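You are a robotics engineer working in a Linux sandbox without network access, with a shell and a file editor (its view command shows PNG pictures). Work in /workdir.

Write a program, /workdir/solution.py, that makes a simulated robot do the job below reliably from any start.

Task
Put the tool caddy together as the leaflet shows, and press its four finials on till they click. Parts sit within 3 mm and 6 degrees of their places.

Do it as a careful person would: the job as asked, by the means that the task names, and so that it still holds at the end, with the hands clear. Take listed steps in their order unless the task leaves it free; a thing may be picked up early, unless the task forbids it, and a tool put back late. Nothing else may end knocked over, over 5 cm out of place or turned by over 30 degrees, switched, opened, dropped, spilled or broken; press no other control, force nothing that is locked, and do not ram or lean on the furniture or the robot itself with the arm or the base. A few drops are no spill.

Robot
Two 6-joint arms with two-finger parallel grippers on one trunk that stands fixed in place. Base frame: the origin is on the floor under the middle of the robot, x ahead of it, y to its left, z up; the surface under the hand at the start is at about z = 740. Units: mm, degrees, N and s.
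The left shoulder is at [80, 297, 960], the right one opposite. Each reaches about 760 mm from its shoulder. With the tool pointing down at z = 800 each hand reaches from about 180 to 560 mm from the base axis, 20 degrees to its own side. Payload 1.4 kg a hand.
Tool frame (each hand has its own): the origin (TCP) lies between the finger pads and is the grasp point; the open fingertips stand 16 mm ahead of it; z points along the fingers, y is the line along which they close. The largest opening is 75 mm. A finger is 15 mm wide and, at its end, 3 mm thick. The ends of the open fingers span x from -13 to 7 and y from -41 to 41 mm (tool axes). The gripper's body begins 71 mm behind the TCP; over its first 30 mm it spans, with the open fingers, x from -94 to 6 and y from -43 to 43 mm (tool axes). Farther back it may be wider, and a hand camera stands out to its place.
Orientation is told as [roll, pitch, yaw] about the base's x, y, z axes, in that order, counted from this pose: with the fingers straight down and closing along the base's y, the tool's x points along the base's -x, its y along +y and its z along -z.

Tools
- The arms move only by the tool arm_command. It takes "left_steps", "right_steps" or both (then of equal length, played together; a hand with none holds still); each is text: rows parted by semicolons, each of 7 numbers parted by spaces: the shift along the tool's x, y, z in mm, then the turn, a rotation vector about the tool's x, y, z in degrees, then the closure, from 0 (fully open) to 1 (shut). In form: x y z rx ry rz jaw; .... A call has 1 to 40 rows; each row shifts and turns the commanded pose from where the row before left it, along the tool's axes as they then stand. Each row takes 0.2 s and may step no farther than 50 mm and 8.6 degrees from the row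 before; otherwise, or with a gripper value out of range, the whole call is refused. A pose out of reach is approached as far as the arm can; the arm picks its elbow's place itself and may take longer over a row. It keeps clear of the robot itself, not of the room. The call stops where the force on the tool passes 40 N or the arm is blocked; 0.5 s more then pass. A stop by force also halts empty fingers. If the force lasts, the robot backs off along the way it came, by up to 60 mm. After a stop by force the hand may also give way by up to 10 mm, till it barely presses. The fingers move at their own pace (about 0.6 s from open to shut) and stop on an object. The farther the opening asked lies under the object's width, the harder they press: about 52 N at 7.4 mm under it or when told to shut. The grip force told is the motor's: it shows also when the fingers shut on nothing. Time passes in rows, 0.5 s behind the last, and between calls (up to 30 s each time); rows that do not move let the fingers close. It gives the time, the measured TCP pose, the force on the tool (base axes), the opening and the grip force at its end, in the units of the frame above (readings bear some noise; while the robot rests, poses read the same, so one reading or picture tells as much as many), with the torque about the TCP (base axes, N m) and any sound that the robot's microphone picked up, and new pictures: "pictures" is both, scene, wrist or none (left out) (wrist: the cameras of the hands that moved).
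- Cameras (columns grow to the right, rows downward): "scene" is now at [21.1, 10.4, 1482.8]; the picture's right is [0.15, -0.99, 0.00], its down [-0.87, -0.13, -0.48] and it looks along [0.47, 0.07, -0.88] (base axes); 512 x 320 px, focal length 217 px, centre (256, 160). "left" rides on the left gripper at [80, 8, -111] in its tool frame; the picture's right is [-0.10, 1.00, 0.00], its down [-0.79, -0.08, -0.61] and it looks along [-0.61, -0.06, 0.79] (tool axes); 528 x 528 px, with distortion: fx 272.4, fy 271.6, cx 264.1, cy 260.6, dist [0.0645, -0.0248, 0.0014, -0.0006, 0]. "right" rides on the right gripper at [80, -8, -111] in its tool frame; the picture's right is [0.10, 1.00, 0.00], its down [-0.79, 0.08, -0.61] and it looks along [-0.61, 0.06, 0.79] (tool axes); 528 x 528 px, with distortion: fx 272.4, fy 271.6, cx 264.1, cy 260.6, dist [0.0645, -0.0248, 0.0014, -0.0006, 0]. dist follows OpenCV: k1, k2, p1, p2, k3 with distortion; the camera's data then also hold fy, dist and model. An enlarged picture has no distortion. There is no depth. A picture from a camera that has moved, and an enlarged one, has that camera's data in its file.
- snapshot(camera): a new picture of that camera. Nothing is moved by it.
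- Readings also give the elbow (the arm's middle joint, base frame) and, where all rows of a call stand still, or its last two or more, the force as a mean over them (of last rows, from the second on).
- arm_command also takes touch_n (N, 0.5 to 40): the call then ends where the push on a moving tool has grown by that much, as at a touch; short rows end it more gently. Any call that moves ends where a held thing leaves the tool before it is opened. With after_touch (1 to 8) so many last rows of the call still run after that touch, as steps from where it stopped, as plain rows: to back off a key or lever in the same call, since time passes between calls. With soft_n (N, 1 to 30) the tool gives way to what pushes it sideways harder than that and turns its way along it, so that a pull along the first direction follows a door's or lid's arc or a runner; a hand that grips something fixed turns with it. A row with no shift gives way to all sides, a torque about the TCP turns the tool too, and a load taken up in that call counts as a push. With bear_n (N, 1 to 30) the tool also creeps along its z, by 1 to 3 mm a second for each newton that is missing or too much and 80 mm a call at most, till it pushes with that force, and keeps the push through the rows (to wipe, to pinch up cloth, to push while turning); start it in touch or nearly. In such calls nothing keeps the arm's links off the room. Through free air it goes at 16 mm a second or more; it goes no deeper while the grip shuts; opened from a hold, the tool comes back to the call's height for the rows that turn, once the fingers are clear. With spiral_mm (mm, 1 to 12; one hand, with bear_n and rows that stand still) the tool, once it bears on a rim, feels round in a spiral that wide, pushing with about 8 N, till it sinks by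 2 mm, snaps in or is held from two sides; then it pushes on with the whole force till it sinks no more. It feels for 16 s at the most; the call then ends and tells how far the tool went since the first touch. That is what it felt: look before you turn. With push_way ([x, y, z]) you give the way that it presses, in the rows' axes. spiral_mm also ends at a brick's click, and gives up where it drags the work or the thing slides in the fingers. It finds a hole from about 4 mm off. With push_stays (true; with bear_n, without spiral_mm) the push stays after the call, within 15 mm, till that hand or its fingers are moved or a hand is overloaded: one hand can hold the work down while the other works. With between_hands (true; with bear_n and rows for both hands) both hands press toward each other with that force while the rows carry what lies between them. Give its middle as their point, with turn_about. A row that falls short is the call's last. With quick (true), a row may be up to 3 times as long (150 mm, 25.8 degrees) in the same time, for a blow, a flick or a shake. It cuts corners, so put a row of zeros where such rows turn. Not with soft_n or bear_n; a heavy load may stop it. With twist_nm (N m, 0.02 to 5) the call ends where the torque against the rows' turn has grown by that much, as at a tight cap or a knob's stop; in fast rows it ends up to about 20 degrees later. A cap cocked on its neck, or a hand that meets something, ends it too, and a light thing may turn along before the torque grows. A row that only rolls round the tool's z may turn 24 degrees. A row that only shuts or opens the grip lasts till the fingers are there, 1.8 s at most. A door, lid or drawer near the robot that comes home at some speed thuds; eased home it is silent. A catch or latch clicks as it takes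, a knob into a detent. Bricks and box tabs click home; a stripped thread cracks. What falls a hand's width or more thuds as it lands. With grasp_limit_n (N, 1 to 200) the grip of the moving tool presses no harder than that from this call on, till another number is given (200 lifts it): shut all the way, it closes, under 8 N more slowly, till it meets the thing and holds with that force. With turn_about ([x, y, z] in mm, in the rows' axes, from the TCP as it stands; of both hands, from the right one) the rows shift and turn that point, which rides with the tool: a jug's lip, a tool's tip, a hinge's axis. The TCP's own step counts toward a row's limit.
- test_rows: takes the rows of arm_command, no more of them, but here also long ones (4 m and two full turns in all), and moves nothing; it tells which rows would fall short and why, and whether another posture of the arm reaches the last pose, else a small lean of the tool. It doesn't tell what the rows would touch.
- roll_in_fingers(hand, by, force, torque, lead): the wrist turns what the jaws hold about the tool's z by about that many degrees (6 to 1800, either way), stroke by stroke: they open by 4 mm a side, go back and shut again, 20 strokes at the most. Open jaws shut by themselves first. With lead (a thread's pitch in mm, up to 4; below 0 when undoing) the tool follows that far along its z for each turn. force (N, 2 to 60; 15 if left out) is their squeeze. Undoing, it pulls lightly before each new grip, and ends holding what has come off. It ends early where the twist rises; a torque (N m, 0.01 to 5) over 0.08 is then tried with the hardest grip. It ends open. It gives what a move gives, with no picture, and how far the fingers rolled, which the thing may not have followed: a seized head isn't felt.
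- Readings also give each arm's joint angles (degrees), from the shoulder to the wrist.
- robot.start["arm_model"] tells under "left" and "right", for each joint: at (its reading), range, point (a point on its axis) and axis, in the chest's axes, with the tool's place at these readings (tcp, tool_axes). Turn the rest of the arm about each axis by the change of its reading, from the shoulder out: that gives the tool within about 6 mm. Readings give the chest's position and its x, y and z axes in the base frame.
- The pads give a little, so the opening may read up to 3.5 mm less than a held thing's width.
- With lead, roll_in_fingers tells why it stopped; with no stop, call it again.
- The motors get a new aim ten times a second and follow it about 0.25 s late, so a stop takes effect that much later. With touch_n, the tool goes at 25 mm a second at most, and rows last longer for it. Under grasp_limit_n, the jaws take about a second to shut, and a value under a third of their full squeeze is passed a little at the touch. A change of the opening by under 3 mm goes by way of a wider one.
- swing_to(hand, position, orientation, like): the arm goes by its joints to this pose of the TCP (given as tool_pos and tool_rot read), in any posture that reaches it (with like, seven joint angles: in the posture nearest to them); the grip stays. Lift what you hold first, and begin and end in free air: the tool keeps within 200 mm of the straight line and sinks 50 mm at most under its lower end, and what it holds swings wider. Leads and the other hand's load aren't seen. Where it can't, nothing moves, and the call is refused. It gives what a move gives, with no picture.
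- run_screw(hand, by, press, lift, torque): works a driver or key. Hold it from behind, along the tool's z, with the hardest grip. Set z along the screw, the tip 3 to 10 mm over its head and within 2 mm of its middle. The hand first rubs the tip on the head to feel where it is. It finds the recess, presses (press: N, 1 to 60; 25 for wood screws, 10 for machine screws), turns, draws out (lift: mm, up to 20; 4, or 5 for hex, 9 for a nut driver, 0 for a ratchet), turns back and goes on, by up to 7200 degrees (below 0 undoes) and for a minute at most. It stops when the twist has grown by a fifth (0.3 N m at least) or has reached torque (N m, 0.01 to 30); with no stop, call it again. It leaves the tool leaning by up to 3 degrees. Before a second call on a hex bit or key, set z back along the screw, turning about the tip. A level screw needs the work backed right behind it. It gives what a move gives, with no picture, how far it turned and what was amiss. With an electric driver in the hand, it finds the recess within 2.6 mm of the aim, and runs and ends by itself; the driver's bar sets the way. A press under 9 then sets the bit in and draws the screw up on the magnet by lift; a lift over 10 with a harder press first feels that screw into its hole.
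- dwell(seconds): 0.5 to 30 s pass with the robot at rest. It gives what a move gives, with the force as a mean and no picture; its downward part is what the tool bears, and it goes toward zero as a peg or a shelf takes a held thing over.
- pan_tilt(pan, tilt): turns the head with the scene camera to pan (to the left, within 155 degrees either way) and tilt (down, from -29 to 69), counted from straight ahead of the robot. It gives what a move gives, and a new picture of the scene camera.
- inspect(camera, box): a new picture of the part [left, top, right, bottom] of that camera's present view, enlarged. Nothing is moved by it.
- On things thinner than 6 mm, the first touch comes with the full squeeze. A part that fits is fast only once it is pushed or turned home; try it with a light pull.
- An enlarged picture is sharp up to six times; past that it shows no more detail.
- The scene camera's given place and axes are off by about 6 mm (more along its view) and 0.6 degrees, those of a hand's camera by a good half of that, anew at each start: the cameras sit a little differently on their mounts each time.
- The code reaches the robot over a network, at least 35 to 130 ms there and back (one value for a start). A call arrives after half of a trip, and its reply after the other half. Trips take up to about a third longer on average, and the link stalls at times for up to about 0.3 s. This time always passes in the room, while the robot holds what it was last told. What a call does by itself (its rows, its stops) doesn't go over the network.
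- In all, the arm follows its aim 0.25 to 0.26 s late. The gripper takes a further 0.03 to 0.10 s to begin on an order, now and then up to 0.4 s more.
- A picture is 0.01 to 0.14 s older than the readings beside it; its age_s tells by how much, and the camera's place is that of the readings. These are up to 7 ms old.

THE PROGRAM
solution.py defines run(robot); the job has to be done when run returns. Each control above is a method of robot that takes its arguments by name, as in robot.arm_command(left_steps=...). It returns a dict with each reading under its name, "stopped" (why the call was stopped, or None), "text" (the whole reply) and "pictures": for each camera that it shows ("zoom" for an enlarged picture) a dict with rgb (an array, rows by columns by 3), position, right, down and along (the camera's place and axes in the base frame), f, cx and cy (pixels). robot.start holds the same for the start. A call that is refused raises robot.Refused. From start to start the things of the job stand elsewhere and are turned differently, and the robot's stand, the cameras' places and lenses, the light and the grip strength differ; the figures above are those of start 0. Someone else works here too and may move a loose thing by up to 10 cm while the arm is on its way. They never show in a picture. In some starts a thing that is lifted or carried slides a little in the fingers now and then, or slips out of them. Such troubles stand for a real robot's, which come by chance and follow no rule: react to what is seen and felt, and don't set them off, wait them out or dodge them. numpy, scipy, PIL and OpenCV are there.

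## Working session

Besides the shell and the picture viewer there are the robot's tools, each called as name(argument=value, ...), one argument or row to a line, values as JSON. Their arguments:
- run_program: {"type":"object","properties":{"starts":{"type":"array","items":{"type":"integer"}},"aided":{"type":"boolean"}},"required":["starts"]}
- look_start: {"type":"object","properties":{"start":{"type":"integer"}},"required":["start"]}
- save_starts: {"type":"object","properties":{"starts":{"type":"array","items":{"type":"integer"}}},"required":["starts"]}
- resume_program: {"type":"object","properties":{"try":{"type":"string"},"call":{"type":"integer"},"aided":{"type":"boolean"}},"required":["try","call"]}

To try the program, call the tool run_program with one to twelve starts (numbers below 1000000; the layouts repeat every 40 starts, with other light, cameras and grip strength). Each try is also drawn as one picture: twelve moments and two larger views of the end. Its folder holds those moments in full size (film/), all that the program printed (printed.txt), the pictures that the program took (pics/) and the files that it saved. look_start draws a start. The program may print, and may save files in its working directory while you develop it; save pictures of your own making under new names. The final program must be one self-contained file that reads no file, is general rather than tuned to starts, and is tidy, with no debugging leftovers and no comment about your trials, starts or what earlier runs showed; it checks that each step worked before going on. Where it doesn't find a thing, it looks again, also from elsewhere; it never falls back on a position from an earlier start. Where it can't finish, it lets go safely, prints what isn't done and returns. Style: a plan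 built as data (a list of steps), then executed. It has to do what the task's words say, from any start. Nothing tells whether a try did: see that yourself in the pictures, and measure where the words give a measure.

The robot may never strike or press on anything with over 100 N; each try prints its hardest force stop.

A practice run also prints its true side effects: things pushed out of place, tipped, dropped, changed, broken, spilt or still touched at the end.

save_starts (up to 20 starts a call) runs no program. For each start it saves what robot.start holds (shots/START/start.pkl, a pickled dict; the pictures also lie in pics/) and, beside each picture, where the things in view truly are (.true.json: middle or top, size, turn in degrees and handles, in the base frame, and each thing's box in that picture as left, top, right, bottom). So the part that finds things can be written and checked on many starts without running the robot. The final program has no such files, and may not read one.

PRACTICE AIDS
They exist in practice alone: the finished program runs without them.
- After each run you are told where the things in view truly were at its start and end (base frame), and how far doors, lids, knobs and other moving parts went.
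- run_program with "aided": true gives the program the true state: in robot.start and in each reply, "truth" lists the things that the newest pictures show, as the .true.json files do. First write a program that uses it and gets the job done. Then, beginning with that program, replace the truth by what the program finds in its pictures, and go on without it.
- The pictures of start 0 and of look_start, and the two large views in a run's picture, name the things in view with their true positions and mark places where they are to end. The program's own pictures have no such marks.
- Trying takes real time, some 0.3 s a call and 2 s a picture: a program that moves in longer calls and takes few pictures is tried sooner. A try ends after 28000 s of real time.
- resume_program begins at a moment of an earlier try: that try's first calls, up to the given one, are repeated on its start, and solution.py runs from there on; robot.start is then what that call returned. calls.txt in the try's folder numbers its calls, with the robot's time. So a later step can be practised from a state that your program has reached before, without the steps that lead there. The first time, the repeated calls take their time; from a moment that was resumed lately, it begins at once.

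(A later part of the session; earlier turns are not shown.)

```bash
cd /workdir && wc -l src/*.py && cat src/a_math.py src/b_shapes.py src/c_vision.py
```

```text
  111 src/a_math.py
  165 src/b_shapes.py
  238 src/c_vision.py
  109 src/d_belief.py
  217 src/e_arm.py
   97 src/f_ground.py
   87 src/g_kinds.py
  228 src/h_bench.py
  129 src/i_choice.py
  127 src/j_room.py
  240 src/k_hands.py
  135 src/z_run.py
 1883 total
import contextlib
import dataclasses
import functools
import itertools

import cv2
import numpy as np
from scipy.spatial import ConvexHull, cKDTree
from scipy.spatial.transform import Rotation

# ----------------------------------------------------------------------------
# Poses (4 x 4, mm and degrees) and the arm's kinematics
# ----------------------------------------------------------------------------

TABLE_Z = 740.0
DOWN = np.diag([-1.0, 1.0, -1.0])
SIDE = {"left": 1, "right": -1}
JOINT_LOW = np.array([-148.0, -88.0, 20.0, -88.0, 2.0, -118.0])
JOINT_HIGH = np.array([173.0, 118.0, 175.0, 88.0, 178.0, 118.0])
UPPER_ARM, FOREARM, WRIST_LINK = 264.0, np.array([245.0, 0.0, 60.0]), 74.0
TCP_FROM_WRIST = np.array([44.0, 0.0, 166.3])
inv = np.linalg.inv
norm = np.linalg.norm


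def turn(vector):
    return cv2.Rodrigues(np.radians(np.asarray(vector, float)))[0]


def turn_of(matrix):
    return Rotation.from_matrix(matrix[:3, :3]).as_rotvec(degrees=True)


def pose(place=(0, 0, 0), axes=np.eye(3)):
    result = np.eye(4)
    result[:3, :3], result[:3, 3] = axes, place
    return result


def shift(x=0.0, y=0.0, z=0.0):
    return pose((x, y, z))


def flat(x, y, z, yaw):
    return pose((x, y, z), turn((0, 0, yaw)))


def spin(x=0.0, y=0.0, z=0.0):
    return pose(axes=turn((x, y, z)))


def yaw_of(frame):
    return np.degrees(np.arctan2(frame[1, 0] - frame[0, 1], frame[0, 0] + frame[1, 1]))


def tilt_of(frame):
    return np.degrees(np.arccos(np.clip(frame[2, 2], -1, 1)))


def wrap(angle, period=360.0):
    return (angle + period / 2) % period - period / 2


def carry(frame, points):
    return np.asarray(points, float) @ frame[:3, :3].T + frame[:3, 3]


def blend(start, end, share):
    twist = turn_of(start[:3, :3].T @ end[:3, :3])
    return pose(start[:3, 3] + share * (end[:3, 3] - start[:3, 3]), start[:3, :3] @ turn(share * twist))


def tool_pose(place, roll_pitch_yaw=(0, 0, 0)):
    return pose(place, Rotation.from_euler("xyz", roll_pitch_yaw, degrees=True).as_matrix() @ DOWN)


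def joint_frames(arm, q):
    """The frames behind each of the six joints, and the tool's."""
    s = SIDE[arm]
    links = [pose((60, 300 * s, 960), turn((0, 0, -s * q[0]))), pose((20, 0, 0), turn((0, q[1], 0))),
             pose((0, 0, UPPER_ARM), turn((0, q[2] - 90, 0))), pose(FOREARM, turn((0, q[3] - 90, 0))),
             pose((0, 0, -WRIST_LINK), turn((s * (q[4] - 90), 0, 0))), spin(z=s * q[5]),
             pose(DOWN @ TCP_FROM_WRIST, DOWN)]
    return list(itertools.accumulate(links, np.matmul))


def forward(arm, q):
    return joint_frames(arm, q)[-1]


def inverse(arm, tool, longest=2000.0):
    """Joint angles for one tool pose or many, elbow up; a pose is drawn in till the arm is at most `longest`."""
    s = SIDE[arm]
    x, y, z = np.moveaxis(tool[..., :3, 3] - tool[..., :3, :3] @ TCP_FROM_WRIST - (60, 300 * s, 960), -1, 0)
    azimuth = np.arctan2(y, x)
    cos, sin = np.cos(azimuth), np.sin(azimuth)
    across = [cos * tool[..., 1, k] - sin * tool[..., 0, k] for k in range(3)]
    pitch = np.arctan2(-cos * tool[..., 0, 2] - sin * tool[..., 1, 2], -tool[..., 2, 2])
    roll, yaw = np.arcsin(np.clip(across[2], -1, 1)), np.arctan2(-across[0], across[1])
    out, up = np.hypot(x, y) - 20 + WRIST_LINK * np.sin(pitch), z + WRIST_LINK * np.cos(pitch)
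    out = np.minimum(out, np.sqrt(np.maximum(longest ** 2 - up ** 2, 0)))
    a, b, c = UPPER_ARM, norm(FOREARM), np.hypot(out, up)
    q2 = np.arctan2(out, up) - np.arccos(np.clip((a * a + c * c - b * b) / (2 * a * c), -1, 1))
    q3 = np.arccos(np.clip((c * c - a * a - b * b) / (2 * a * b), -1, 1)) + np.arctan2(FOREARM[2], FOREARM[0])
    return np.degrees(np.stack([-s * azimuth, q2, q3, pitch + np.pi - q2 - q3, np.pi / 2 + s * roll, s * yaw], -1))


def joint_room(q):
    """Degrees left to the nearest joint limit; 2 mm that the arm can still stretch count as one."""
    length = (UPPER_ARM + norm(FOREARM)) * np.cos(np.radians(q[..., 2] - 13.8) / 2)
    return np.minimum(np.minimum(q - JOINT_LOW, JOINT_HIGH - q).min(-1), (514 - length) / 2)
# ----------------------------------------------------------------------------
# The shapes of the parts
# ----------------------------------------------------------------------------

POST_X, POST_Y, SLOT_X = 83.0, 53.0, 28.0


class Shape:
    """A rigid thing: convex blocks that hide what lies behind them, and edges to look for."""

    def __init__(self, blocks, edges=(), rounds=(), halo=0.0):
        self.blocks = [np.array(block, float) for block in blocks]
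        hulls = [ConvexHull(block) for block in self.blocks]
        planes = [np.unique(hull.equations.round(6), axis=0) for hull in hulls]
        most = max(map(len, planes))
        planes = np.array([p[np.arange(most) % len(p)] for p in planes])
        self.normals, self.offsets, self.halo = planes[..., :3], -planes[..., 3], halo
        self.edges = np.array(edges, float).reshape(-1, 2, 3)
        self.rounds = rounds
        self.corners = np.concatenate(self.blocks)
        self.middle = (self.corners.min(0) + self.corners.max(0)) / 2
        self.radius = norm(self.corners - self.middle, axis=1).max()
        wire = np.concatenate([np.linspace(a, b, int(norm(b - a) / (6 + self.radius / 25)) + 2)
                               for hull in hulls for face in hull.simplices for a, b in loop(hull.points[face])])
        self.wire = wire[np.unique((wire / 4).round(), axis=0, return_index=True)[1]]

    def distance(self, points):
        """How far points (in the shape's own frame) lie outside it, at least."""
        heights = (self.normals.reshape(-1, 3) @ points.T).reshape(self.offsets.shape + (-1,))
        return (heights - self.offsets[..., None]).max(1).min(0)

    def edges_from(self, eye):
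        """The straight edges, and the outlines of the turned pieces (lists of radius, height) seen from the eye."""
        edges = [self.edges]
        for profile in self.rounds:
            points = turned(profile, 48)
            along = points.mean(0) - eye
            across = np.linalg.svd(along[None])[2][1:]
            outline = points[ConvexHull((points - eye) @ across.T / ((points - eye) @ along)[:, None]).vertices]
            kept = [outline[0]]
            for point in outline[1:]:
                if norm(point - kept[-1]) > profile[0][0] / 4:
                    kept.append(point)
            edges.append(loop(kept))
        return np.concatenate(edges)


def box(x0, x1, y0, y1, z0, z1):
    return list(itertools.product((x0, x1), (y0, y1), (z0, z1)))


def rectangle(x0, x1, y0, y1):
    return [(x0, y0), (x1, y0), (x1, y1), (x0, y1)]


def loop(points):
    return list(zip(points, list(points[1:]) + list(points[:1])))


def upright(outline, z0, z1):
    """The edges of an outline in x and y, drawn up along z."""
    low, high = ([(x, y, z) for x, y in outline] for z in (z0, z1))
    return loop(low) + loop(high) + list(zip(low, high))


def turned(profile, sides):
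    angles = np.arange(sides) * 2 * np.pi / sides
    return np.array([(r * np.cos(a), r * np.sin(a), z) for r, z in profile for a in angles])


def make_base():
    """Its origin is the middle of its top."""
    edges = upright(rectangle(-102, 102, -72, 72), -16, 0)
    for x, y in itertools.product((-POST_X, POST_X), (-POST_Y, POST_Y)):
        edges += loop([(a, b, 0) for a, b in rectangle(x - 7.5, x + 7.5, y - 7.5, y + 7.5)])
    for x in (-SLOT_X, SLOT_X):
        edges += loop([(a, b, 0) for a, b in rectangle(x - 3.75, x + 3.75, -50.75, 50.75)])
    return Shape([box(-102, 102, -72, 72, -16, 0)], edges)


def make_post(w=10.95, g=3.65, d=5, h=70, r=4, top=81):
    """Its origin is the middle of its shoulder; the grooves face +x and +y."""
    outline = [(-w, -w), (w, -w), (w, -g), (d, -g), (d, g), (w, g), (w, w), (g, w), (g, d), (-g, d), (-g, w), (-w, w)]
    dowel = [(r, h), (r, top - 1), (r - 1, top)]
    blocks = [box(-w, d, -w, d, 0, h), box(-w, w, -w, -g, 0, h), box(-w, -g, -w, w, 0, h), box(g, w, g, w, 0, h),
              turned(dowel, 8)]
    return Shape(blocks, upright(outline, 0, h), [dowel])


def make_board(outline, pieces, hole=()):
    """A 6 mm board from its outline and convex pieces in x and z; its origin is the middle of its lower edge."""
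    edges = [edge for line in (outline, hole) for y in (-3, 3) for edge in loop([(x, y, z) for x, z in line])]
    edges += [((x, -3, z), (x, 3, z)) for x, z in outline]
    return Shape([[(x, y, z) for x, z in piece for y in (-3, 3)] for piece in pieces], edges)


def mirrored(half):
    return half + [(-x, z) for x, z in half[::-1]]


def make_panel(half, height=69.9):
    return make_board(rectangle(-half, half, 0, height), [rectangle(-half, half, 0, height)])


def make_divider(half=49.4, height=61.8, n=3.65, floor=33, c=1.5):
    side = [(half, 0), (half, height), (n + c, height), (n, height - c)]
    sides = [[(s * x, z) for x, z in side + [(n, 0)]] for s in (1, -1)]
    return make_board(mirrored(side + [(n, floor)]), sides + [rectangle(-n, n, 0, floor)])


def make_handle(half=79, z1=70.3, x2=56.8, z2=110.9, x3=50.2, z3=118.3, x4=38.2, top=122, n=3.75, nz=27, hx=30.5, h0=84.7, h1=105):
    rim = [(half, 0), (half, z1), (x2, z2), (x3, z3), (x4, top)]
    foot = [(SLOT_X - n, 0), (SLOT_X - n, nz), (SLOT_X + n, nz), (SLOT_X + n, 0)]
    r, middle = (h1 - h0) / 2, (h1 + h0) / 2
    hole = [(hx + r * np.sin(a), middle - r * np.cos(a)) for a in np.linspace(0, np.pi, 7)]
    sides = [[(s * x, z) for x, z in rim[:4] + [(hx + r, z3), (hx + r, 0)]] for s in (1, -1)]
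    middles = [rectangle(-hx - r, hx + r, nz, h0), rectangle(-x4, x4, h1, top), rectangle(n - SLOT_X, SLOT_X - n, 0, nz)]
    return make_board(mirrored(foot + rim), sides + middles, mirrored(hole))


def make_rack(half_x, half_y, slots=()):
    """Its origin is the middle of its top."""
    rims = [((-half_x, y + side, 0), (half_x, y + side, 0)) for y in slots for side in (-3.75, 3.75)]
    return Shape([box(-half_x, half_x, -half_y, half_y, -20, 0)],
                 upright(rectangle(-half_x, half_x, -half_y, half_y), -20, 0) + rims)


def make_finial():
    """Its origin is the middle of its foot."""
    bead = [(12.5, 0), (13, 1.5), (13, 7.8), (11, 8.5)]
    dome = [(11 * np.cos(a), 14 + 11 * np.sin(a)) for a in np.radians(np.arange(-30, 90, 12))]
    return Shape([turned(bead, 12) * (0.98, 0.98, 1), turned(dome[::2], 8) * (0.96, 0.96, 1)], (), [bead + dome])


@functools.cache
def make_hand(opening, whole=False):
    """The gripper in the tool's frame; the whole of it has the wrist and the camera too."""
    tip = [(x, t, 16) for x in (5.5, -6.5) for t in (0, 3)]
    knee = [(x, t, -13) for x in (5.5, -33) for t in (0, 8)]
    heel = [(x, t, -44) for x in (0, -66) for t in (2, 28)]
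    root = [(x, t, -71) for x in (0, -90) for t in (2, 32)]
    fingers = [[(x, s * (opening / 2 + t), z) for x, t, z in a + b]
               for s in (1, -1) for a, b in ((tip, knee), (knee, heel), (heel, root))]
    rest = [box(-80, -8, -40, 40, -250, -101), box(-8, 103, -26, 26, -150, -102)] if whole else []
    return Shape(fingers + [box(-94, 6, -50, 50, -101, -64)] + rest, halo=0.8)


def make_open_fingers():
    """The edges of the open fingers that the hand's own camera sees."""
    lines = [[(5.23, 2.95, 14.78), (5.48, 7.84, -13.33), (-0.46, 27.95, -44.22)], [(5.23, -0.3, 15.18), (5.23, 3.25, 15.18)],
             [(-6.74, 0, 13.64), (-18.0, 0, 1.23), (-57.22, 3.3, -37.65)]]
    lines = [[(x, s * (37.5 + t), z) for x, t, z in line] for line in lines for s in (1, -1)]
    return Shape([box(-94, 6, -50, 50, -101, -64)], [pair for line in lines for pair in zip(line, line[1:])])


def clearance(mine, solids, enough=30.0):
    """The least distance between some solids, each a (shape, pose), and others; `enough` if it is more."""
    least = enough
    for (a, at_a), (b, at_b) in itertools.product(mine, solids):
        if norm(carry(at_a, a.middle) - carry(at_b, b.middle)) < a.radius + b.radius + least:
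            between = inv(at_b) @ at_a
            for shape, points in ((b, carry(between, a.wire)), (a, carry(inv(between), b.wire))):
                points = points[norm(points - shape.middle, axis=1) < shape.radius + least]
                least = min(least, shape.distance(points).min()) if len(points) else least
    return least
# ----------------------------------------------------------------------------
# Fitting the parts' edges to pictures
# ----------------------------------------------------------------------------

GAMMA = 1.9


class View:
    """One picture with its camera; `frame` is where the camera is believed to be."""

    def __init__(self, picture):
        self.rgb = picture["rgb"].astype(np.float32)
        self.f = np.array([picture["f"], picture.get("fy", picture["f"])])
        self.centre = np.array([picture["cx"], picture["cy"]]) - 0.5
        self.dist = picture.get("dist")
        axes = np.array([picture["right"], picture["down"], picture["along"]]).T
        self.frame = pose(picture["position"], Rotation.from_matrix(axes).as_matrix())
        self.size = np.array(self.rgb.shape[1::-1])
        self.level = self.rgb / max(np.percentile(self.rgb.mean(2), 70), 30.0)
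        self.light = cv2.GaussianBlur(self.level ** GAMMA, (0, 0), 0.6)
        self._strength = {}

    def pixels(self, points):
        local = (points - self.frame[:3, 3]) @ self.frame[:3, :3]
        xy = local[..., :2] / np.maximum(local[..., 2:], 1e-3)
        if self.dist is not None:
            k1, k2, p1, p2 = self.dist[:4]
            x, y = xy[..., 0], xy[..., 1]
            r2 = np.minimum(x * x + y * y, 2.5)
            grow = 1 + r2 * (k1 + k2 * r2)
            xy = np.stack([x * grow + 2 * p1 * x * y + p2 * (r2 + 2 * x * x),
                           y * grow + 2 * p2 * x * y + p1 * (r2 + 2 * y * y)], -1)
        return xy * self.f + self.centre

    def on_level(self, pixels, z):
        """Where the rays through these pixels meet the level plane at height z."""
        xy = (np.asarray(pixels, float).reshape(-1, 2) - self.centre) / self.f
        if self.dist is not None:
            xy = cv2.undistortPoints(xy[:, None], np.eye(3), np.asarray(self.dist, float))[:, 0]
        rays = np.c_[xy, np.ones(len(xy))] @ self.frame[:3, :3].T
        return self.frame[:3, 3] + rays * ((z - self.frame[2, 3]) / np.minimum(rays[:, 2:], -1e-6))

    def inside(self, pixels, margin=3):
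        return ((pixels >= margin) & (pixels <= self.size - 1 - margin)).all(-1)

    def colours(self, pixels):
        grid = np.ascontiguousarray(pixels.reshape(len(pixels), -1, 2), np.float32)
        found = cv2.remap(self.light, grid, None, cv2.INTER_CUBIC,
                          borderMode=cv2.BORDER_REPLICATE)
        return found.reshape(pixels.shape[:-1] + (-1,))

    def strength(self, spread):
        """For eight directions, how much of an edge there is within `spread` pixels."""
        if 0 not in self._strength:
            soft = cv2.GaussianBlur(np.sqrt(self.level) * 110, (0, 0), 0.9)
            gx, gy = (cv2.Sobel(soft, cv2.CV_32F, dx, 1 - dx, scale=0.125) for dx in (1, 0))
            xx, xy, yy = (gx * gx).sum(2), (gx * gy).sum(2), (gy * gy).sum(2)
            maps = [np.sqrt(np.maximum(xx * c * c + 2 * xy * c * s + yy * s * s, 0))
                    for c, s in ((np.cos(a), np.sin(a)) for a in np.arange(8) * np.pi / 8)]
            maps = [np.maximum(maps[k] - 1.5 * maps[(k + 4) % 8], 0) ** 2 for k in range(8)]
            self._strength[0] = [(m / (m + 12.0)).astype(np.float32) for m in maps]
        if spread not in self._strength:
            disc = cv2.getStructuringElement(cv2.MORPH_ELLIPSE, (2 * int(spread / 2 + 0.5) + 1,) * 2)
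            maps = np.array([cv2.GaussianBlur(cv2.dilate(m, disc), (0, 0), spread / 2) for m in self._strength[0]])
            maps[:, [0, -1]] = maps[:, :, [0, -1]] = 0.15
            self._strength[spread] = maps
        return self._strength[spread]


def hidden(eye, points, things, grow=-0.12):
    """Which points lie behind any of the things, each a (shape, pose), seen from the eye."""
    result = np.zeros(len(points), bool)
    for shape, frame in things:
        back = inv(frame)
        start, rays = carry(back, eye), (points - eye) @ frame[:3, :3]
        gap = shape.offsets + grow + shape.halo - shape.normals @ start
        rate = (rays @ shape.normals.reshape(-1, 3).T).reshape((len(points),) + gap.shape)
        share = gap / np.where(np.abs(rate) < 1e-9, 1e-9, rate)
        enter = np.where(rate < 0, share, 0.0).max(2)
        leave = np.where(rate >= 0, share, 1.0).min(2)
        result |= (enter < np.minimum(leave, 1.0)).any(1)
    return result


def edge_samples(view, things, others):
    """Points on the visible edges of the things (the closer, the shorter an edge), with their pixel normals."""
    eye = view.frame[:3, 3]
    points, ways = [], []
    for shape, frame in things:
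        ends = carry(frame, shape.edges_from(carry(inv(frame), eye)))
        span = ends[:, 1] - ends[:, 0]
        length = np.minimum(norm(np.diff(view.pixels(ends), axis=1)[:, 0], axis=1), 1500)
        spacing = np.maximum(length ** 0.8 / 6, 1.0)
        count = np.maximum(((length - 2) / spacing).astype(int), length > 2.5)
        edge = np.repeat(np.arange(len(ends)), count)
        rank = np.arange(len(edge)) - np.repeat(np.cumsum(count) - count, count)
        share = 0.5 + (rank - (count[edge] - 1) / 2) * spacing[edge] / length[edge]
        points.append(ends[edge, 0] + span[edge] * share[:, None])
        ways.append(span[edge] / norm(span[edge], axis=1, keepdims=True))
    points, ways = np.concatenate(points), np.concatenate(ways)
    keep = view.inside(view.pixels(points), 4) & ((points - eye) @ view.frame[:3, 2] > 20)
    points, ways = points[keep], ways[keep]
    keep = ~hidden(eye, points, list(things) + list(others))
    points, ways = points[keep], ways[keep]
    along = view.pixels(points + 0.1 * ways) - view.pixels(points)
    along /= np.maximum(norm(along, axis=1, keepdims=True), 1e-9)
    return points, along[:, ::-1] * (1, -1)


def twists_of(frame):
    """The motions along a frame's axes by 1 mm, and about them by 1 degree, as columns of (shift, turn)."""
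    axes = np.radians(frame[:3, :3])
    return np.block([[frame[:3, :3], np.cross(frame[:3, 3], axes.T).T], [np.zeros((3, 3)), axes]])


def motions(twists):
    """Rigid motions for rows of (shift, turn in radians) about the origin."""
    v, w = twists[:, :3], twists[:, 3:]
    angle = np.maximum(norm(w, axis=1, keepdims=True), 1e-9)
    result = np.tile(np.eye(4), (len(twists), 1, 1))
    result[:, :3, :3] = Rotation.from_rotvec(w).as_matrix()
    result[:, :3, 3] = (v + (1 - np.cos(angle)) / angle ** 2 * np.cross(w, v)
                        + (angle - np.sin(angle)) / angle ** 3 * np.cross(w, np.cross(w, v)))
    return result


def pixel_rates(view, points, normals, basis):
    """Pixels across each edge for one unit of each free motion."""
    step = 1e-3 * (basis[:3].T[:, None] + np.cross(basis[3:].T[:, None], points))
    return ((view.pixels(points + step) - view.pixels(points)) * normals).sum(-1).T * 1e3


def edge_offsets(view, points, normals, reach):
    """How far off each point the picture shows an edge (sub-pixel), and how clear that edge is."""
    across = np.arange(-reach - 1.5, reach + 1.51, 0.5)
    centres = view.pixels(points)[:, None] + normals[:, None] * across[:, None]
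    along = (normals[:, ::-1] * (1, -1))[:, None]
    profile = sum(view.colours(centres + k * along) for k in (-1.0, 0.0, 1.0)) / 3
    slope = norm(profile[:, 2:] - profile[:, :-2], axis=2)
    level = np.maximum(profile[:, 1:-1], 0.004) ** (1 / GAMMA)
    contrast = 110 * norm(level[:, 2:] - level[:, :-2], axis=2)
    across = across[2:-2]
    left, middle, right = slope[:, :-2], slope[:, 1:-1], slope[:, 2:]
    clear = contrast ** 2 / (contrast ** 2 + 6.0 ** 2)
    merit = ((middle >= left) & (middle > right)) * clear * contrast ** 0.25 / (1 + (across / (0.5 * reach)) ** 2)
    pick = np.arange(len(points)), merit.argmax(1)
    bend = np.minimum(left[pick] - 2 * middle[pick] + right[pick], -1e-6)
    offset = across[pick[1]] + np.clip(0.25 * (left[pick] - right[pick]) / bend, -0.25, 0.25)
    return offset, clear[pick] * (merit[pick] > 0)


@dataclasses.dataclass
class Sight:
    """A view, what else may hide the things in it, and the motions that they may have before its camera."""
    view: View
    others: list
    basis: np.ndarray

    def motion(self, amounts):
        return motions((self.basis @ amounts)[None])[0]


@dataclasses.dataclass
class Fit:
    """How much of each motion brings the things onto the pictures, how sure that is, and how well they match."""
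    amounts: np.ndarray = None
    spread: np.ndarray = None
    score: float = 0.0


def refine(sights, things, amounts, reaches=(4, 3, 2, 2)):
    """Robust least squares on the edges."""
    for reach in reaches:
        rates, offsets, weights = [], [], []
        for sight in sights:
            moved = [(shape, sight.motion(amounts) @ frame) for shape, frame in things]
            points, normals = edge_samples(sight.view, moved, sight.others)
            if len(points):
                offset, clear = edge_offsets(sight.view, points, normals, reach)
                rates.append(pixel_rates(sight.view, points, normals, sight.basis))
                offsets.append(offset)
                weights.append(clear)
        if sum(map(len, offsets)) < 8:
            return Fit(amounts)
        rates, offsets, clear = np.concatenate(rates), np.concatenate(offsets), np.concatenate(weights)
        step = np.zeros(len(amounts))
        for width in np.geomspace(reach / 2, max(reach / 6, 0.4), 6):
            weight = 2.0 * clear / (1 + ((offsets - rates @ step) / width) ** 2) ** 2
            information = rates.T @ (rates * weight[:, None]) + np.eye(len(amounts))
            step = np.linalg.solve(information, rates.T @ (weight * offsets) - amounts)
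        amounts = amounts + step
    return Fit(amounts, inv(information), float(np.mean(clear * np.exp(-0.5 * ((offsets - rates @ step) / 0.7) ** 2))))


def fit_things(sights, things, draws=2500, finalists=3):
    """Searches the free motions for the best match of the things' edges, coarse to fine."""
    random = np.random.default_rng(0)
    samples, rates = [], []
    for sight in sights:
        points, normals = edge_samples(sight.view, things, sight.others)
        if len(points):
            keep = random.permutation(len(points))[:160 // min(len(sights), 2)]
            points, normals = points[keep], normals[keep]
            bins = np.round(np.arctan2(normals[:, 1], normals[:, 0]) / (np.pi / 8)).astype(int) % 8
            samples.append((sight, points, bins))
            rates.append(pixel_rates(sight.view, points, normals, sight.basis))
    if sum(map(len, rates)) < 8:
        return Fit()
    rates = np.concatenate(rates)
    power, modes = np.linalg.eigh(rates.T @ rates / len(rates))
    power, size = np.maximum(power, 1e-9), len(power)

    def merit(amounts, spread):
        total = 0.0
        for sight, points, bins in samples:
            moves = motions(amounts @ sight.basis.T)
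            at = sight.view.pixels(points @ moves[:, :3, :3].transpose(0, 2, 1) + moves[:, None, :3, 3])
            at = np.clip(np.round(at), 0, sight.view.size - 1).astype(int)
            total = total + sight.view.strength(spread)[bins, at[..., 1], at[..., 0]].sum(1)
        return total / len(rates) - 0.003 * (amounts ** 2).sum(1)

    def best_apart(amounts, spread, count):
        amounts = amounts[np.argsort(-merit(amounts, spread))[:count * 25]]
        seen, chosen = amounts @ modes * np.sqrt(power), [0]
        for k in range(1, len(amounts)):
            if len(chosen) < count and norm(seen[chosen] - seen[k], axis=1).min() > spread:
                chosen.append(k)
        return amounts[chosen]

    spreads = [s for s in (12, 6, 3) if s < np.sqrt(power.max()) * 0.9] + [1.5]
    pool = np.vstack([np.zeros(size), random.normal(size=(draws, size)) * 1.2])
    for spread in spreads:
        for count, scale in ((30, 0.7), (10, 0.4)):
            pool = best_apart(pool, spread, count)
            jitter = random.normal(size=(count * 40, size)) / np.sqrt(2 + power / (scale * spread) ** 2) @ modes.T
            pool = np.vstack([pool, pool[np.arange(len(jitter)) % len(pool)] + jitter])
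    fits = [refine(sights, things, start) for start in best_apart(pool, 1.5, finalists)]
    return max(fits, key=lambda fit: fit.score - 0.003 * (fit.amounts ** 2).sum())
```

```bash
cd /workdir && cat src/d_belief.py src/e_arm.py
```

```text
# ----------------------------------------------------------------------------
# What is believed about the arms, the cameras and the things, and how firmly
# ----------------------------------------------------------------------------

class Belief:
    """A Kalman filter over keyed blocks of numbers."""

    def __init__(self):
        self.slots, self.mean, self.spread = {}, np.zeros(0), np.zeros((0, 0))

    def __getitem__(self, key):
        return self.mean[self.slots[key]]

    def save(self):
        return self.mean.copy(), self.spread.copy()

    def restore(self, saved):
        self.mean, self.spread = (array.copy() for array in saved)

    def start(self, key, doubt, mean=0.0):
        if key not in self.slots:
            self.slots[key] = len(self.mean) + np.arange(len(doubt))
            self.mean, self.spread = np.pad(self.mean, (0, len(doubt))), np.pad(self.spread, (0, len(doubt)))
        self.loosen(key, doubt, keep=0.0)
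        self.mean[self.slots[key]] = mean

    def loosen(self, key, doubt, keep=1.0):
        at = self.slots[key]
        keep = np.broadcast_to(keep, at.shape)
        self.mean[at] *= keep
        self.spread[at] *= keep[:, None]
        self.spread[:, at] *= keep
        self.spread[at, at] += np.square(doubt)

    def freedom(self, cameras, body):
        """The motions that a body may have before each camera, and how the belief follows each of them."""
        at = np.concatenate([self.slots[key] for key in dict.fromkeys(sum((each.keys() for each in cameras), body.keys()))])
        backs, rates = [inv(body.frame()) @ camera.frame() for camera in cameras], []
        for k in at:
            self.mean[k] += 0.01
            changes = [back @ inv(camera.frame()) @ body.frame() for back, camera in zip(backs, cameras)]
            self.mean[k] -= 0.01
            rates.append(100 * np.ravel([(change[:3, 3], turn_of(change)) for change in changes]))
        rates, least = np.array(rates), np.diag(([0.04] * 3 + [0.02] * 3) * len(cameras)) ** 2
        root = np.linalg.cholesky(rates.T @ self.spread[np.ix_(at, at)] @ rates + least)
        return twists_of(body.frame()) @ root.reshape(len(cameras), 6, -1), self.spread[:, at] @ rates @ inv(root).T

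    def learn(self, gain, amounts, spread=None):
        self.mean += gain @ amounts
        if spread is not None:
            self.spread -= gain @ (np.eye(len(amounts)) - spread) @ gain.T


class Body:
    """A thing or a camera. It sits at `seat` on its holder, give or take a slack that the belief keeps."""

    def __init__(self, belief, name, shape=None, kind=None):
        self.belief, self.name, self.shape, self.kind = belief, name, shape, kind
        self.holder, self.seat, self.fitted = None, None, False

    def put(self, holder, seat, doubt, pivot=(0, 0, 0)):
        self.holder, self.seat, self.pivot = holder, seat, np.array(pivot)
        self.belief.start(self, doubt)

    def loosen(self, doubt):
        self.belief.loosen(self, doubt)

    def local(self):
        moved, axes = self.belief[self][:3], turn(self.belief[self][3:])
        return self.seat @ pose(moved + self.pivot - axes @ self.pivot, axes)

    def frame(self):
        return self.holder.frame() @ self.local() if self.holder else self.local()

    def keys(self):
        return [self] + (self.holder.keys() if self.holder else [])

    def solid(self):
        return self.shape, self.frame()


def on_table(shift_mm, turn_deg):
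    """The doubt about something that stands flat."""
    return shift_mm, shift_mm, 0, 0, 0, turn_deg


def observe(looks, body, others, along=(), least=0.5, doubt=None):
    """Fits a body, and what goes along with it, to the views of each camera; learns if the fit is good. Gives its score."""
    belief, before = body.belief, body.belief.save()
    if doubt is not None:
        body.loosen(doubt)
    for first in (True, False):
        bases, gain = belief.freedom(looks, body)
        sights = []
        for camera, basis in zip(looks, bases):
            for view in looks[camera]:
                view.frame = camera.frame()
                sights.append(Sight(view, [other.solid() for other in others], basis))
        things = [thing.solid() for thing in (body, *along)]
        fit = fit_things(sights, things) if first else refine(sights, things, np.zeros(gain.shape[1]), (2, 2))
        if fit.score < least:
            belief.restore(before)
            break
        corners = carry(body.frame(), body.shape.corners)
        small = all(norm(carry(sight.motion(fit.amounts), corners) - corners, axis=1).max() < 2.5 for sight in sights)
        belief.learn(gain, fit.amounts, fit.spread if small or not first else None)
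        if small:
            break
    return fit.score
# ----------------------------------------------------------------------------
# One arm: soft joints with friction, and readings that are somewhat off
# ----------------------------------------------------------------------------

FRICTION = np.array([0.45, 1.6, 1.1, 0.9, 0.8, 0.8])
STIFFNESS = np.array([1.4, 1.4, 1.4, 0.175, 0.175, 0.175])
JOINT_DOUBT = np.array([1.3, 1.8, 1.8, 2.6, 2.6, 2.8])
PLAY = np.array([0.15, 0.12, 0.12, 0.13, 0.14, 0.14])
ROW_MM, ROW_DEG, MOST_ROWS = 48.0, 8.3, 40
MOST_STRAIN, TOUCH_N = 25.0, 4.5
CLEAR_VIEW = np.array([-0.34, 0.0, 0.94])
WIDEST = 75.0
HAND_CORNERS = np.array(box(-94, 6, -50, 50, -101, -64) + box(-90, 0, -45, 45, -220, -220) + box(6, 6, -25, 25, -24, 16)
                        + box(103, 103, -24, 24, -135, -120) + box(80, 92, -24, 24, -105, -105))


class Trouble(Exception):
    """A step did not go as meant."""


class Arm:
    """Joint angles here are the motors' (`q` as read, `aim` as commanded); tool poses are true ones."""

    def __init__(self, robot, belief, name):
        self.robot, self.belief, self.name = robot, belief, name
        self.q = self.aim = inverse(name, self.read_pose(robot.start))
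        self.lags, self.way = np.array([FRICTION, -FRICTION]), np.ones(6)
        self.gap, self.clicked, self.sides = WIDEST, False, (-400.0, 400.0)
        belief.start((name, "offset"), JOINT_DOUBT)
        belief.start((name, "play"), PLAY)
        belief.start((name, "flex"), (0.6, 0.6, 0.5, 0.4), (0.0, 0.0, 0.7, 0.7))
        self.camera, self.lens = Body(belief, name), View(robot.start["pictures"][name])
        self.camera.put(self, inv(self.read_pose(robot.start)) @ self.lens.frame, (3, 3, 3.5, 0.35, 0.35, 0.35))
        self.take(robot.start)

    def read_pose(self, reply):
        return tool_pose(reply[self.name + "_tool_pos"], reply[self.name + "_tool_rot"])

    def keys(self):
        return [(self.name, key) for key in ("offset", "play", "flex")]

    def error(self, q):
        """How far the joints truly stand from their readings: fixed offsets, play, and bending under weight."""
        offset, play, flex = (self.belief[key] for key in self.keys())
        weight = np.sin(np.radians([q[1] - 30, q[1] + q[2] - 14, q[1] + q[2] + q[3] - 180, q[4] - 90])) * (1, 1, -1, -1)
        return offset + play + np.r_[0, flex * weight, 0]

    def frame(self, q=None):
        q = self.q if q is None else q
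        return forward(self.name, q + self.error(q))

    def solid(self):
        return make_hand(round(self.opening)), self.frame()

    def joints(self, tool, longest=2000.0):
        true = inverse(self.name, tool, longest)
        return true - self.error(true - self.error(true))

    def near(self, tool):
        """The joint angles of an easy posture at or near a pose."""
        return np.clip(self.joints(tool, 500.0), JOINT_LOW + 3, JOINT_HIGH - 3)

    def space(self, x, y, z):
        """How far points are from the robot's plate, from the arms' feet, and from any wall beside the table."""
        plate, feet = np.maximum(x - 167, np.abs(z - 830) - 34), np.hypot(x - 60, np.abs(y) - 300) - 70
        return np.min([plate, feet, y - self.sides[0], self.sides[1] - y], axis=0)

    def room(self, tools):
        """How easily poses are reached, in degrees: within the joints' limits, and with space round the hand."""
        q = inverse(self.name, tools) - self.belief[self.name, "offset"] * (1, 1, 0, 1, 1, 1)
        points = tools[..., :3, :3] @ HAND_CORNERS.T + tools[..., :3, 3:]
        return np.minimum(joint_room(q), self.space(*np.moveaxis(points, -2, 0)).min(-1) / 2)

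    def moved_to(self, q):
        keep = np.exp(-np.abs(q - self.q) / 4.0)
        self.belief.loosen((self.name, "play"), np.hypot(PLAY * np.sqrt(1 - keep ** 2), 0.02), keep)
        self.q = q

    def take(self, reply):
        self.reply, self.opening = reply, reply[self.name + "_opening"]
        self.clicked |= any(sound in str(reply.get("heard")) for sound in ("snap", "click"))
        self.moved_to(inverse(self.name, self.read_pose(reply)))

    def load(self):
        return self.reply[self.name + "_ft_force"][2]

    def picture(self):
        return self.taken(View(self.robot.snapshot(camera=self.name)["pictures"][self.name]))

    def close_up(self, point, size):
        """An enlarged picture of so many pixels of the hand's view around a point."""
        self.lens.frame = self.camera.frame()
        corner = np.clip(self.lens.pixels(point) - size / 2, 0, self.lens.size - size).astype(int)
        return self.taken(View(self.robot.inspect(camera=self.name, box=np.r_[corner, corner + size].tolist())["pictures"]["zoom"]))

    def taken(self, view):
        self.moved_to(inverse(self.name, view.frame @ inv(self.camera.seat)))
        return view

    def aimed(self, eye, yaw, point):
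        """The tool pose with its camera at the eye, leaning till that sees a point well clear of the fingers."""
        axes = turn((0, 0, yaw)) @ DOWN
        axis = np.cross(axes @ CLEAR_VIEW, (point - eye) / norm(point - eye))
        axes = turn(np.degrees(np.arcsin(norm(axis))) * axis / norm(axis)) @ axes
        return pose(eye - axes @ self.camera.seat[:3, 3], axes)

    def send(self, aims, gap=None, **options):
        """Commands one row for each set of joint angles (more where a step is too long)."""
        self.gap = self.gap if gap is None else gap
        jaw, rows = np.clip(1 - self.gap / WIDEST, 0, 1), []
        for aim in np.clip(aims, JOINT_LOW - (1, 1, 4, 1, 1, 1), JOINT_HIGH + 1):
            step = inv(forward(self.name, self.aim)) @ forward(self.name, aim)
            pieces = int(1.1 * max(norm(step[:3, 3]) / ROW_MM, norm(turn_of(step)) / ROW_DEG)) + 1
            path = [forward(self.name, q) for q in np.linspace(self.aim, aim, pieces + 1)]
            rows += [[*step[:3, 3], *turn_of(step), jaw] for step in map(np.matmul, map(inv, path), path[1:])]
            self.aim = aim
        for k in range(0, len(rows), MOST_ROWS):
            text = ";".join(" ".join(f"{value:.4f}" for value in row) for row in rows[k:k + MOST_ROWS])
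            self.take(self.robot.arm_command(**{self.name + "_steps": text}, **options))
            short = [f"{key}: {value}" for key, value in self.reply.items() if "out of reach" in key]
            if self.reply["stopped"] or short:
                self.aim = self.q
                raise Trouble(f"the {self.name} arm was stopped ({self.reply['stopped'] or short[0]})")

    def take_aim(self):
        """In free air: sets the command, which drifts and which a stop changes, to where the hand stands."""
        place = np.round(forward(self.name, self.q)[:3, 3], 1)
        angles = np.round(Rotation.from_matrix(forward(self.name, self.q)[:3, :3] @ DOWN).as_euler("xyz", degrees=True), 2)
        with contextlib.suppress(self.robot.Refused):
            self.take(self.robot.swing_to(hand=self.name, position=place.tolist(), orientation=angles.tolist()))
            self.aim = inverse(self.name, tool_pose(place, angles))

    def follow(self, path, gap=None, rest=1, free=True):
        """Goes through joint angles, each aim leading by as much as the joint lags when it turns that way."""
        aims = []
        start = farthest = turned_at = self.q
        for q in path:
            back = (q - farthest) * self.way < -0.08
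            self.way, turned_at = np.where(back, -self.way, self.way), np.where(back, farthest, turned_at)
            farthest = self.way * np.maximum(q * self.way, farthest * self.way)
            aims.append(q + np.where(self.way > 0, *self.lags))
        self.send(aims + aims[-1:] * rest, gap)
        if free:
            error = np.clip(path[-1] - self.q, -0.9, 0.9)
            driven = (np.abs(path[-1] - turned_at) > 0.2) & ((error * self.way > 0) | (np.abs(self.q - start) > 0.06))
            self.lags += 0.55 * error * driven * [self.way > 0, self.way < 0]

    def route(self, *stops):
        """Joint angles, row by row, from where the arm stands through these, easing in and out."""
        stops, sizes = [self.q, *stops], [0.0]
        for a, b in zip(stops, stops[1:]):
            step = inv(forward(self.name, a)) @ forward(self.name, b)
            sizes.append(sizes[-1] + max(norm(step[:3, 3]) / 28, norm(turn_of(step)) / 5.2, np.abs(b - a).max() / 5, 1))
        marks = sizes[-1] * (1 - np.cos(np.linspace(0, np.pi, int(sizes[-1]) + 4))) / 2
        return np.array([np.interp(marks, sizes, joint) for joint in np.transpose(stops)]).T

    def line(self, start, end, step):
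        """Joint angles along a straight line of the tool, slowing down at its end."""
        count = int(max(norm(end[:3, 3] - start[:3, 3]) / step, norm(turn_of(inv(start) @ end)) / 3)) + 1
        shares = np.r_[np.arange(count), count - 0.5, count - 0.15, count] / count
        return [self.joints(blend(start, end, share)) for share in shares]

    def glide(self, tool, step):
        self.follow(self.line(self.frame(), tool, step), free=False)

    def sink_to(self, tool):
        """Glides down to a pose, and on where friction alone leaves it short; tells how far above it the tool ends."""
        extra = np.zeros(6)
        for _ in range(3):
            self.follow([q + extra for q in self.line(self.frame(), tool, 7)], free=False)
            short = self.frame()[2, 3] - tool[2, 3]
            if not 2 < short < 12 or self.load() > TOUCH_N:
                break
            extra += 0.8 * (self.joints(tool) - self.q)
        return short

    def settle(self, tool):
        """Comes down to a nearby pose with every joint turning one way, so that friction acts the same each time."""
        goal = self.joints(tool)
        run = self.joints(shift(z=-4) @ tool) - self.joints(shift(z=4) @ tool)
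        run += np.where(run > -0.02, 0.35, -0.35)
        count = int(norm(self.frame(goal - run)[:3, 3] - self.frame()[:3, 3]) / 12) + 2
        self.follow(np.linspace(self.q, goal - run, count + 1)[1:])
        self.follow([goal - share * run for share in (1, 0.75, 0.5, 0.3, 0.15, 0.05, 0)])

    def rise(self, height, step=12.0):
        """Goes straight up, or as nearly so as the arm reaches."""
        start, height = self.frame(), max(height, 0.0)
        tools = [shift(z=z) @ start for z in np.linspace(0, height, int(height / step) + 2)]
        self.follow([np.clip(self.joints(tool, 513.0), JOINT_LOW + 0.5, JOINT_HIGH - 0.5) for tool in tools], free=False)

    def haul(self, tool_at, length):
        """Drags a load along a way (a pose for each share of it), leading by as much more as the load needs."""
        marks = np.unique(np.minimum(np.r_[0, 8, 16, 26, 40:length + 25:25], length)) / length
        extra = np.zeros(6)
        for a, b in zip(marks, np.r_[marks[1:], 1]):
            self.follow([self.joints(tool_at(share)) + extra for share in np.linspace(a, b, 5)[1:]], rest=0, free=False)
            say('haul', b, self.joints(tool_at(b)) - self.q, (self.frame() - tool_at(b))[:3, 3], self.opening, self.reply[self.name + '_ft_force'])
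            extra += 0.7 * (self.joints(tool_at(b)) - self.q)
            if self.opening < 1:
                raise Trouble("the load has slipped from the fingers")

    def push(self, force, point, rows=5):
        """Bears straight down at a point that rides with the tool."""
        tip = carry(inv(self.frame()), point)
        levers = np.degrees([carry(self.frame(self.q + 0.01 * unit), tip)[2] - point[2] for unit in np.eye(6)]) / 10
        force = min(force, MOST_STRAIN / np.abs(levers / STIFFNESS).max())
        aim = self.q + self.lags.mean(0) - force * levers / STIFFNESS
        self.send(list(np.linspace(self.aim, aim, rows + 1)[1:]) + [aim])
        say('push', force, self.aim - self.q, self.reply[self.name + '_ft_force'], self.reply[self.name + '_ft_torque'], [k + ':' + str(v) for k, v in self.reply.items() if not k.startswith(('left', 'right', 'chest', 'head', 'truth', 'text', 'pictures', 'stopped'))])

    def ease(self):
        """Takes the strain off the joints."""
        self.send(list(np.linspace(self.aim, self.q + self.lags.mean(0), 4)[1:]))

    def grip(self, gap):
        self.send([self.aim], gap)
```

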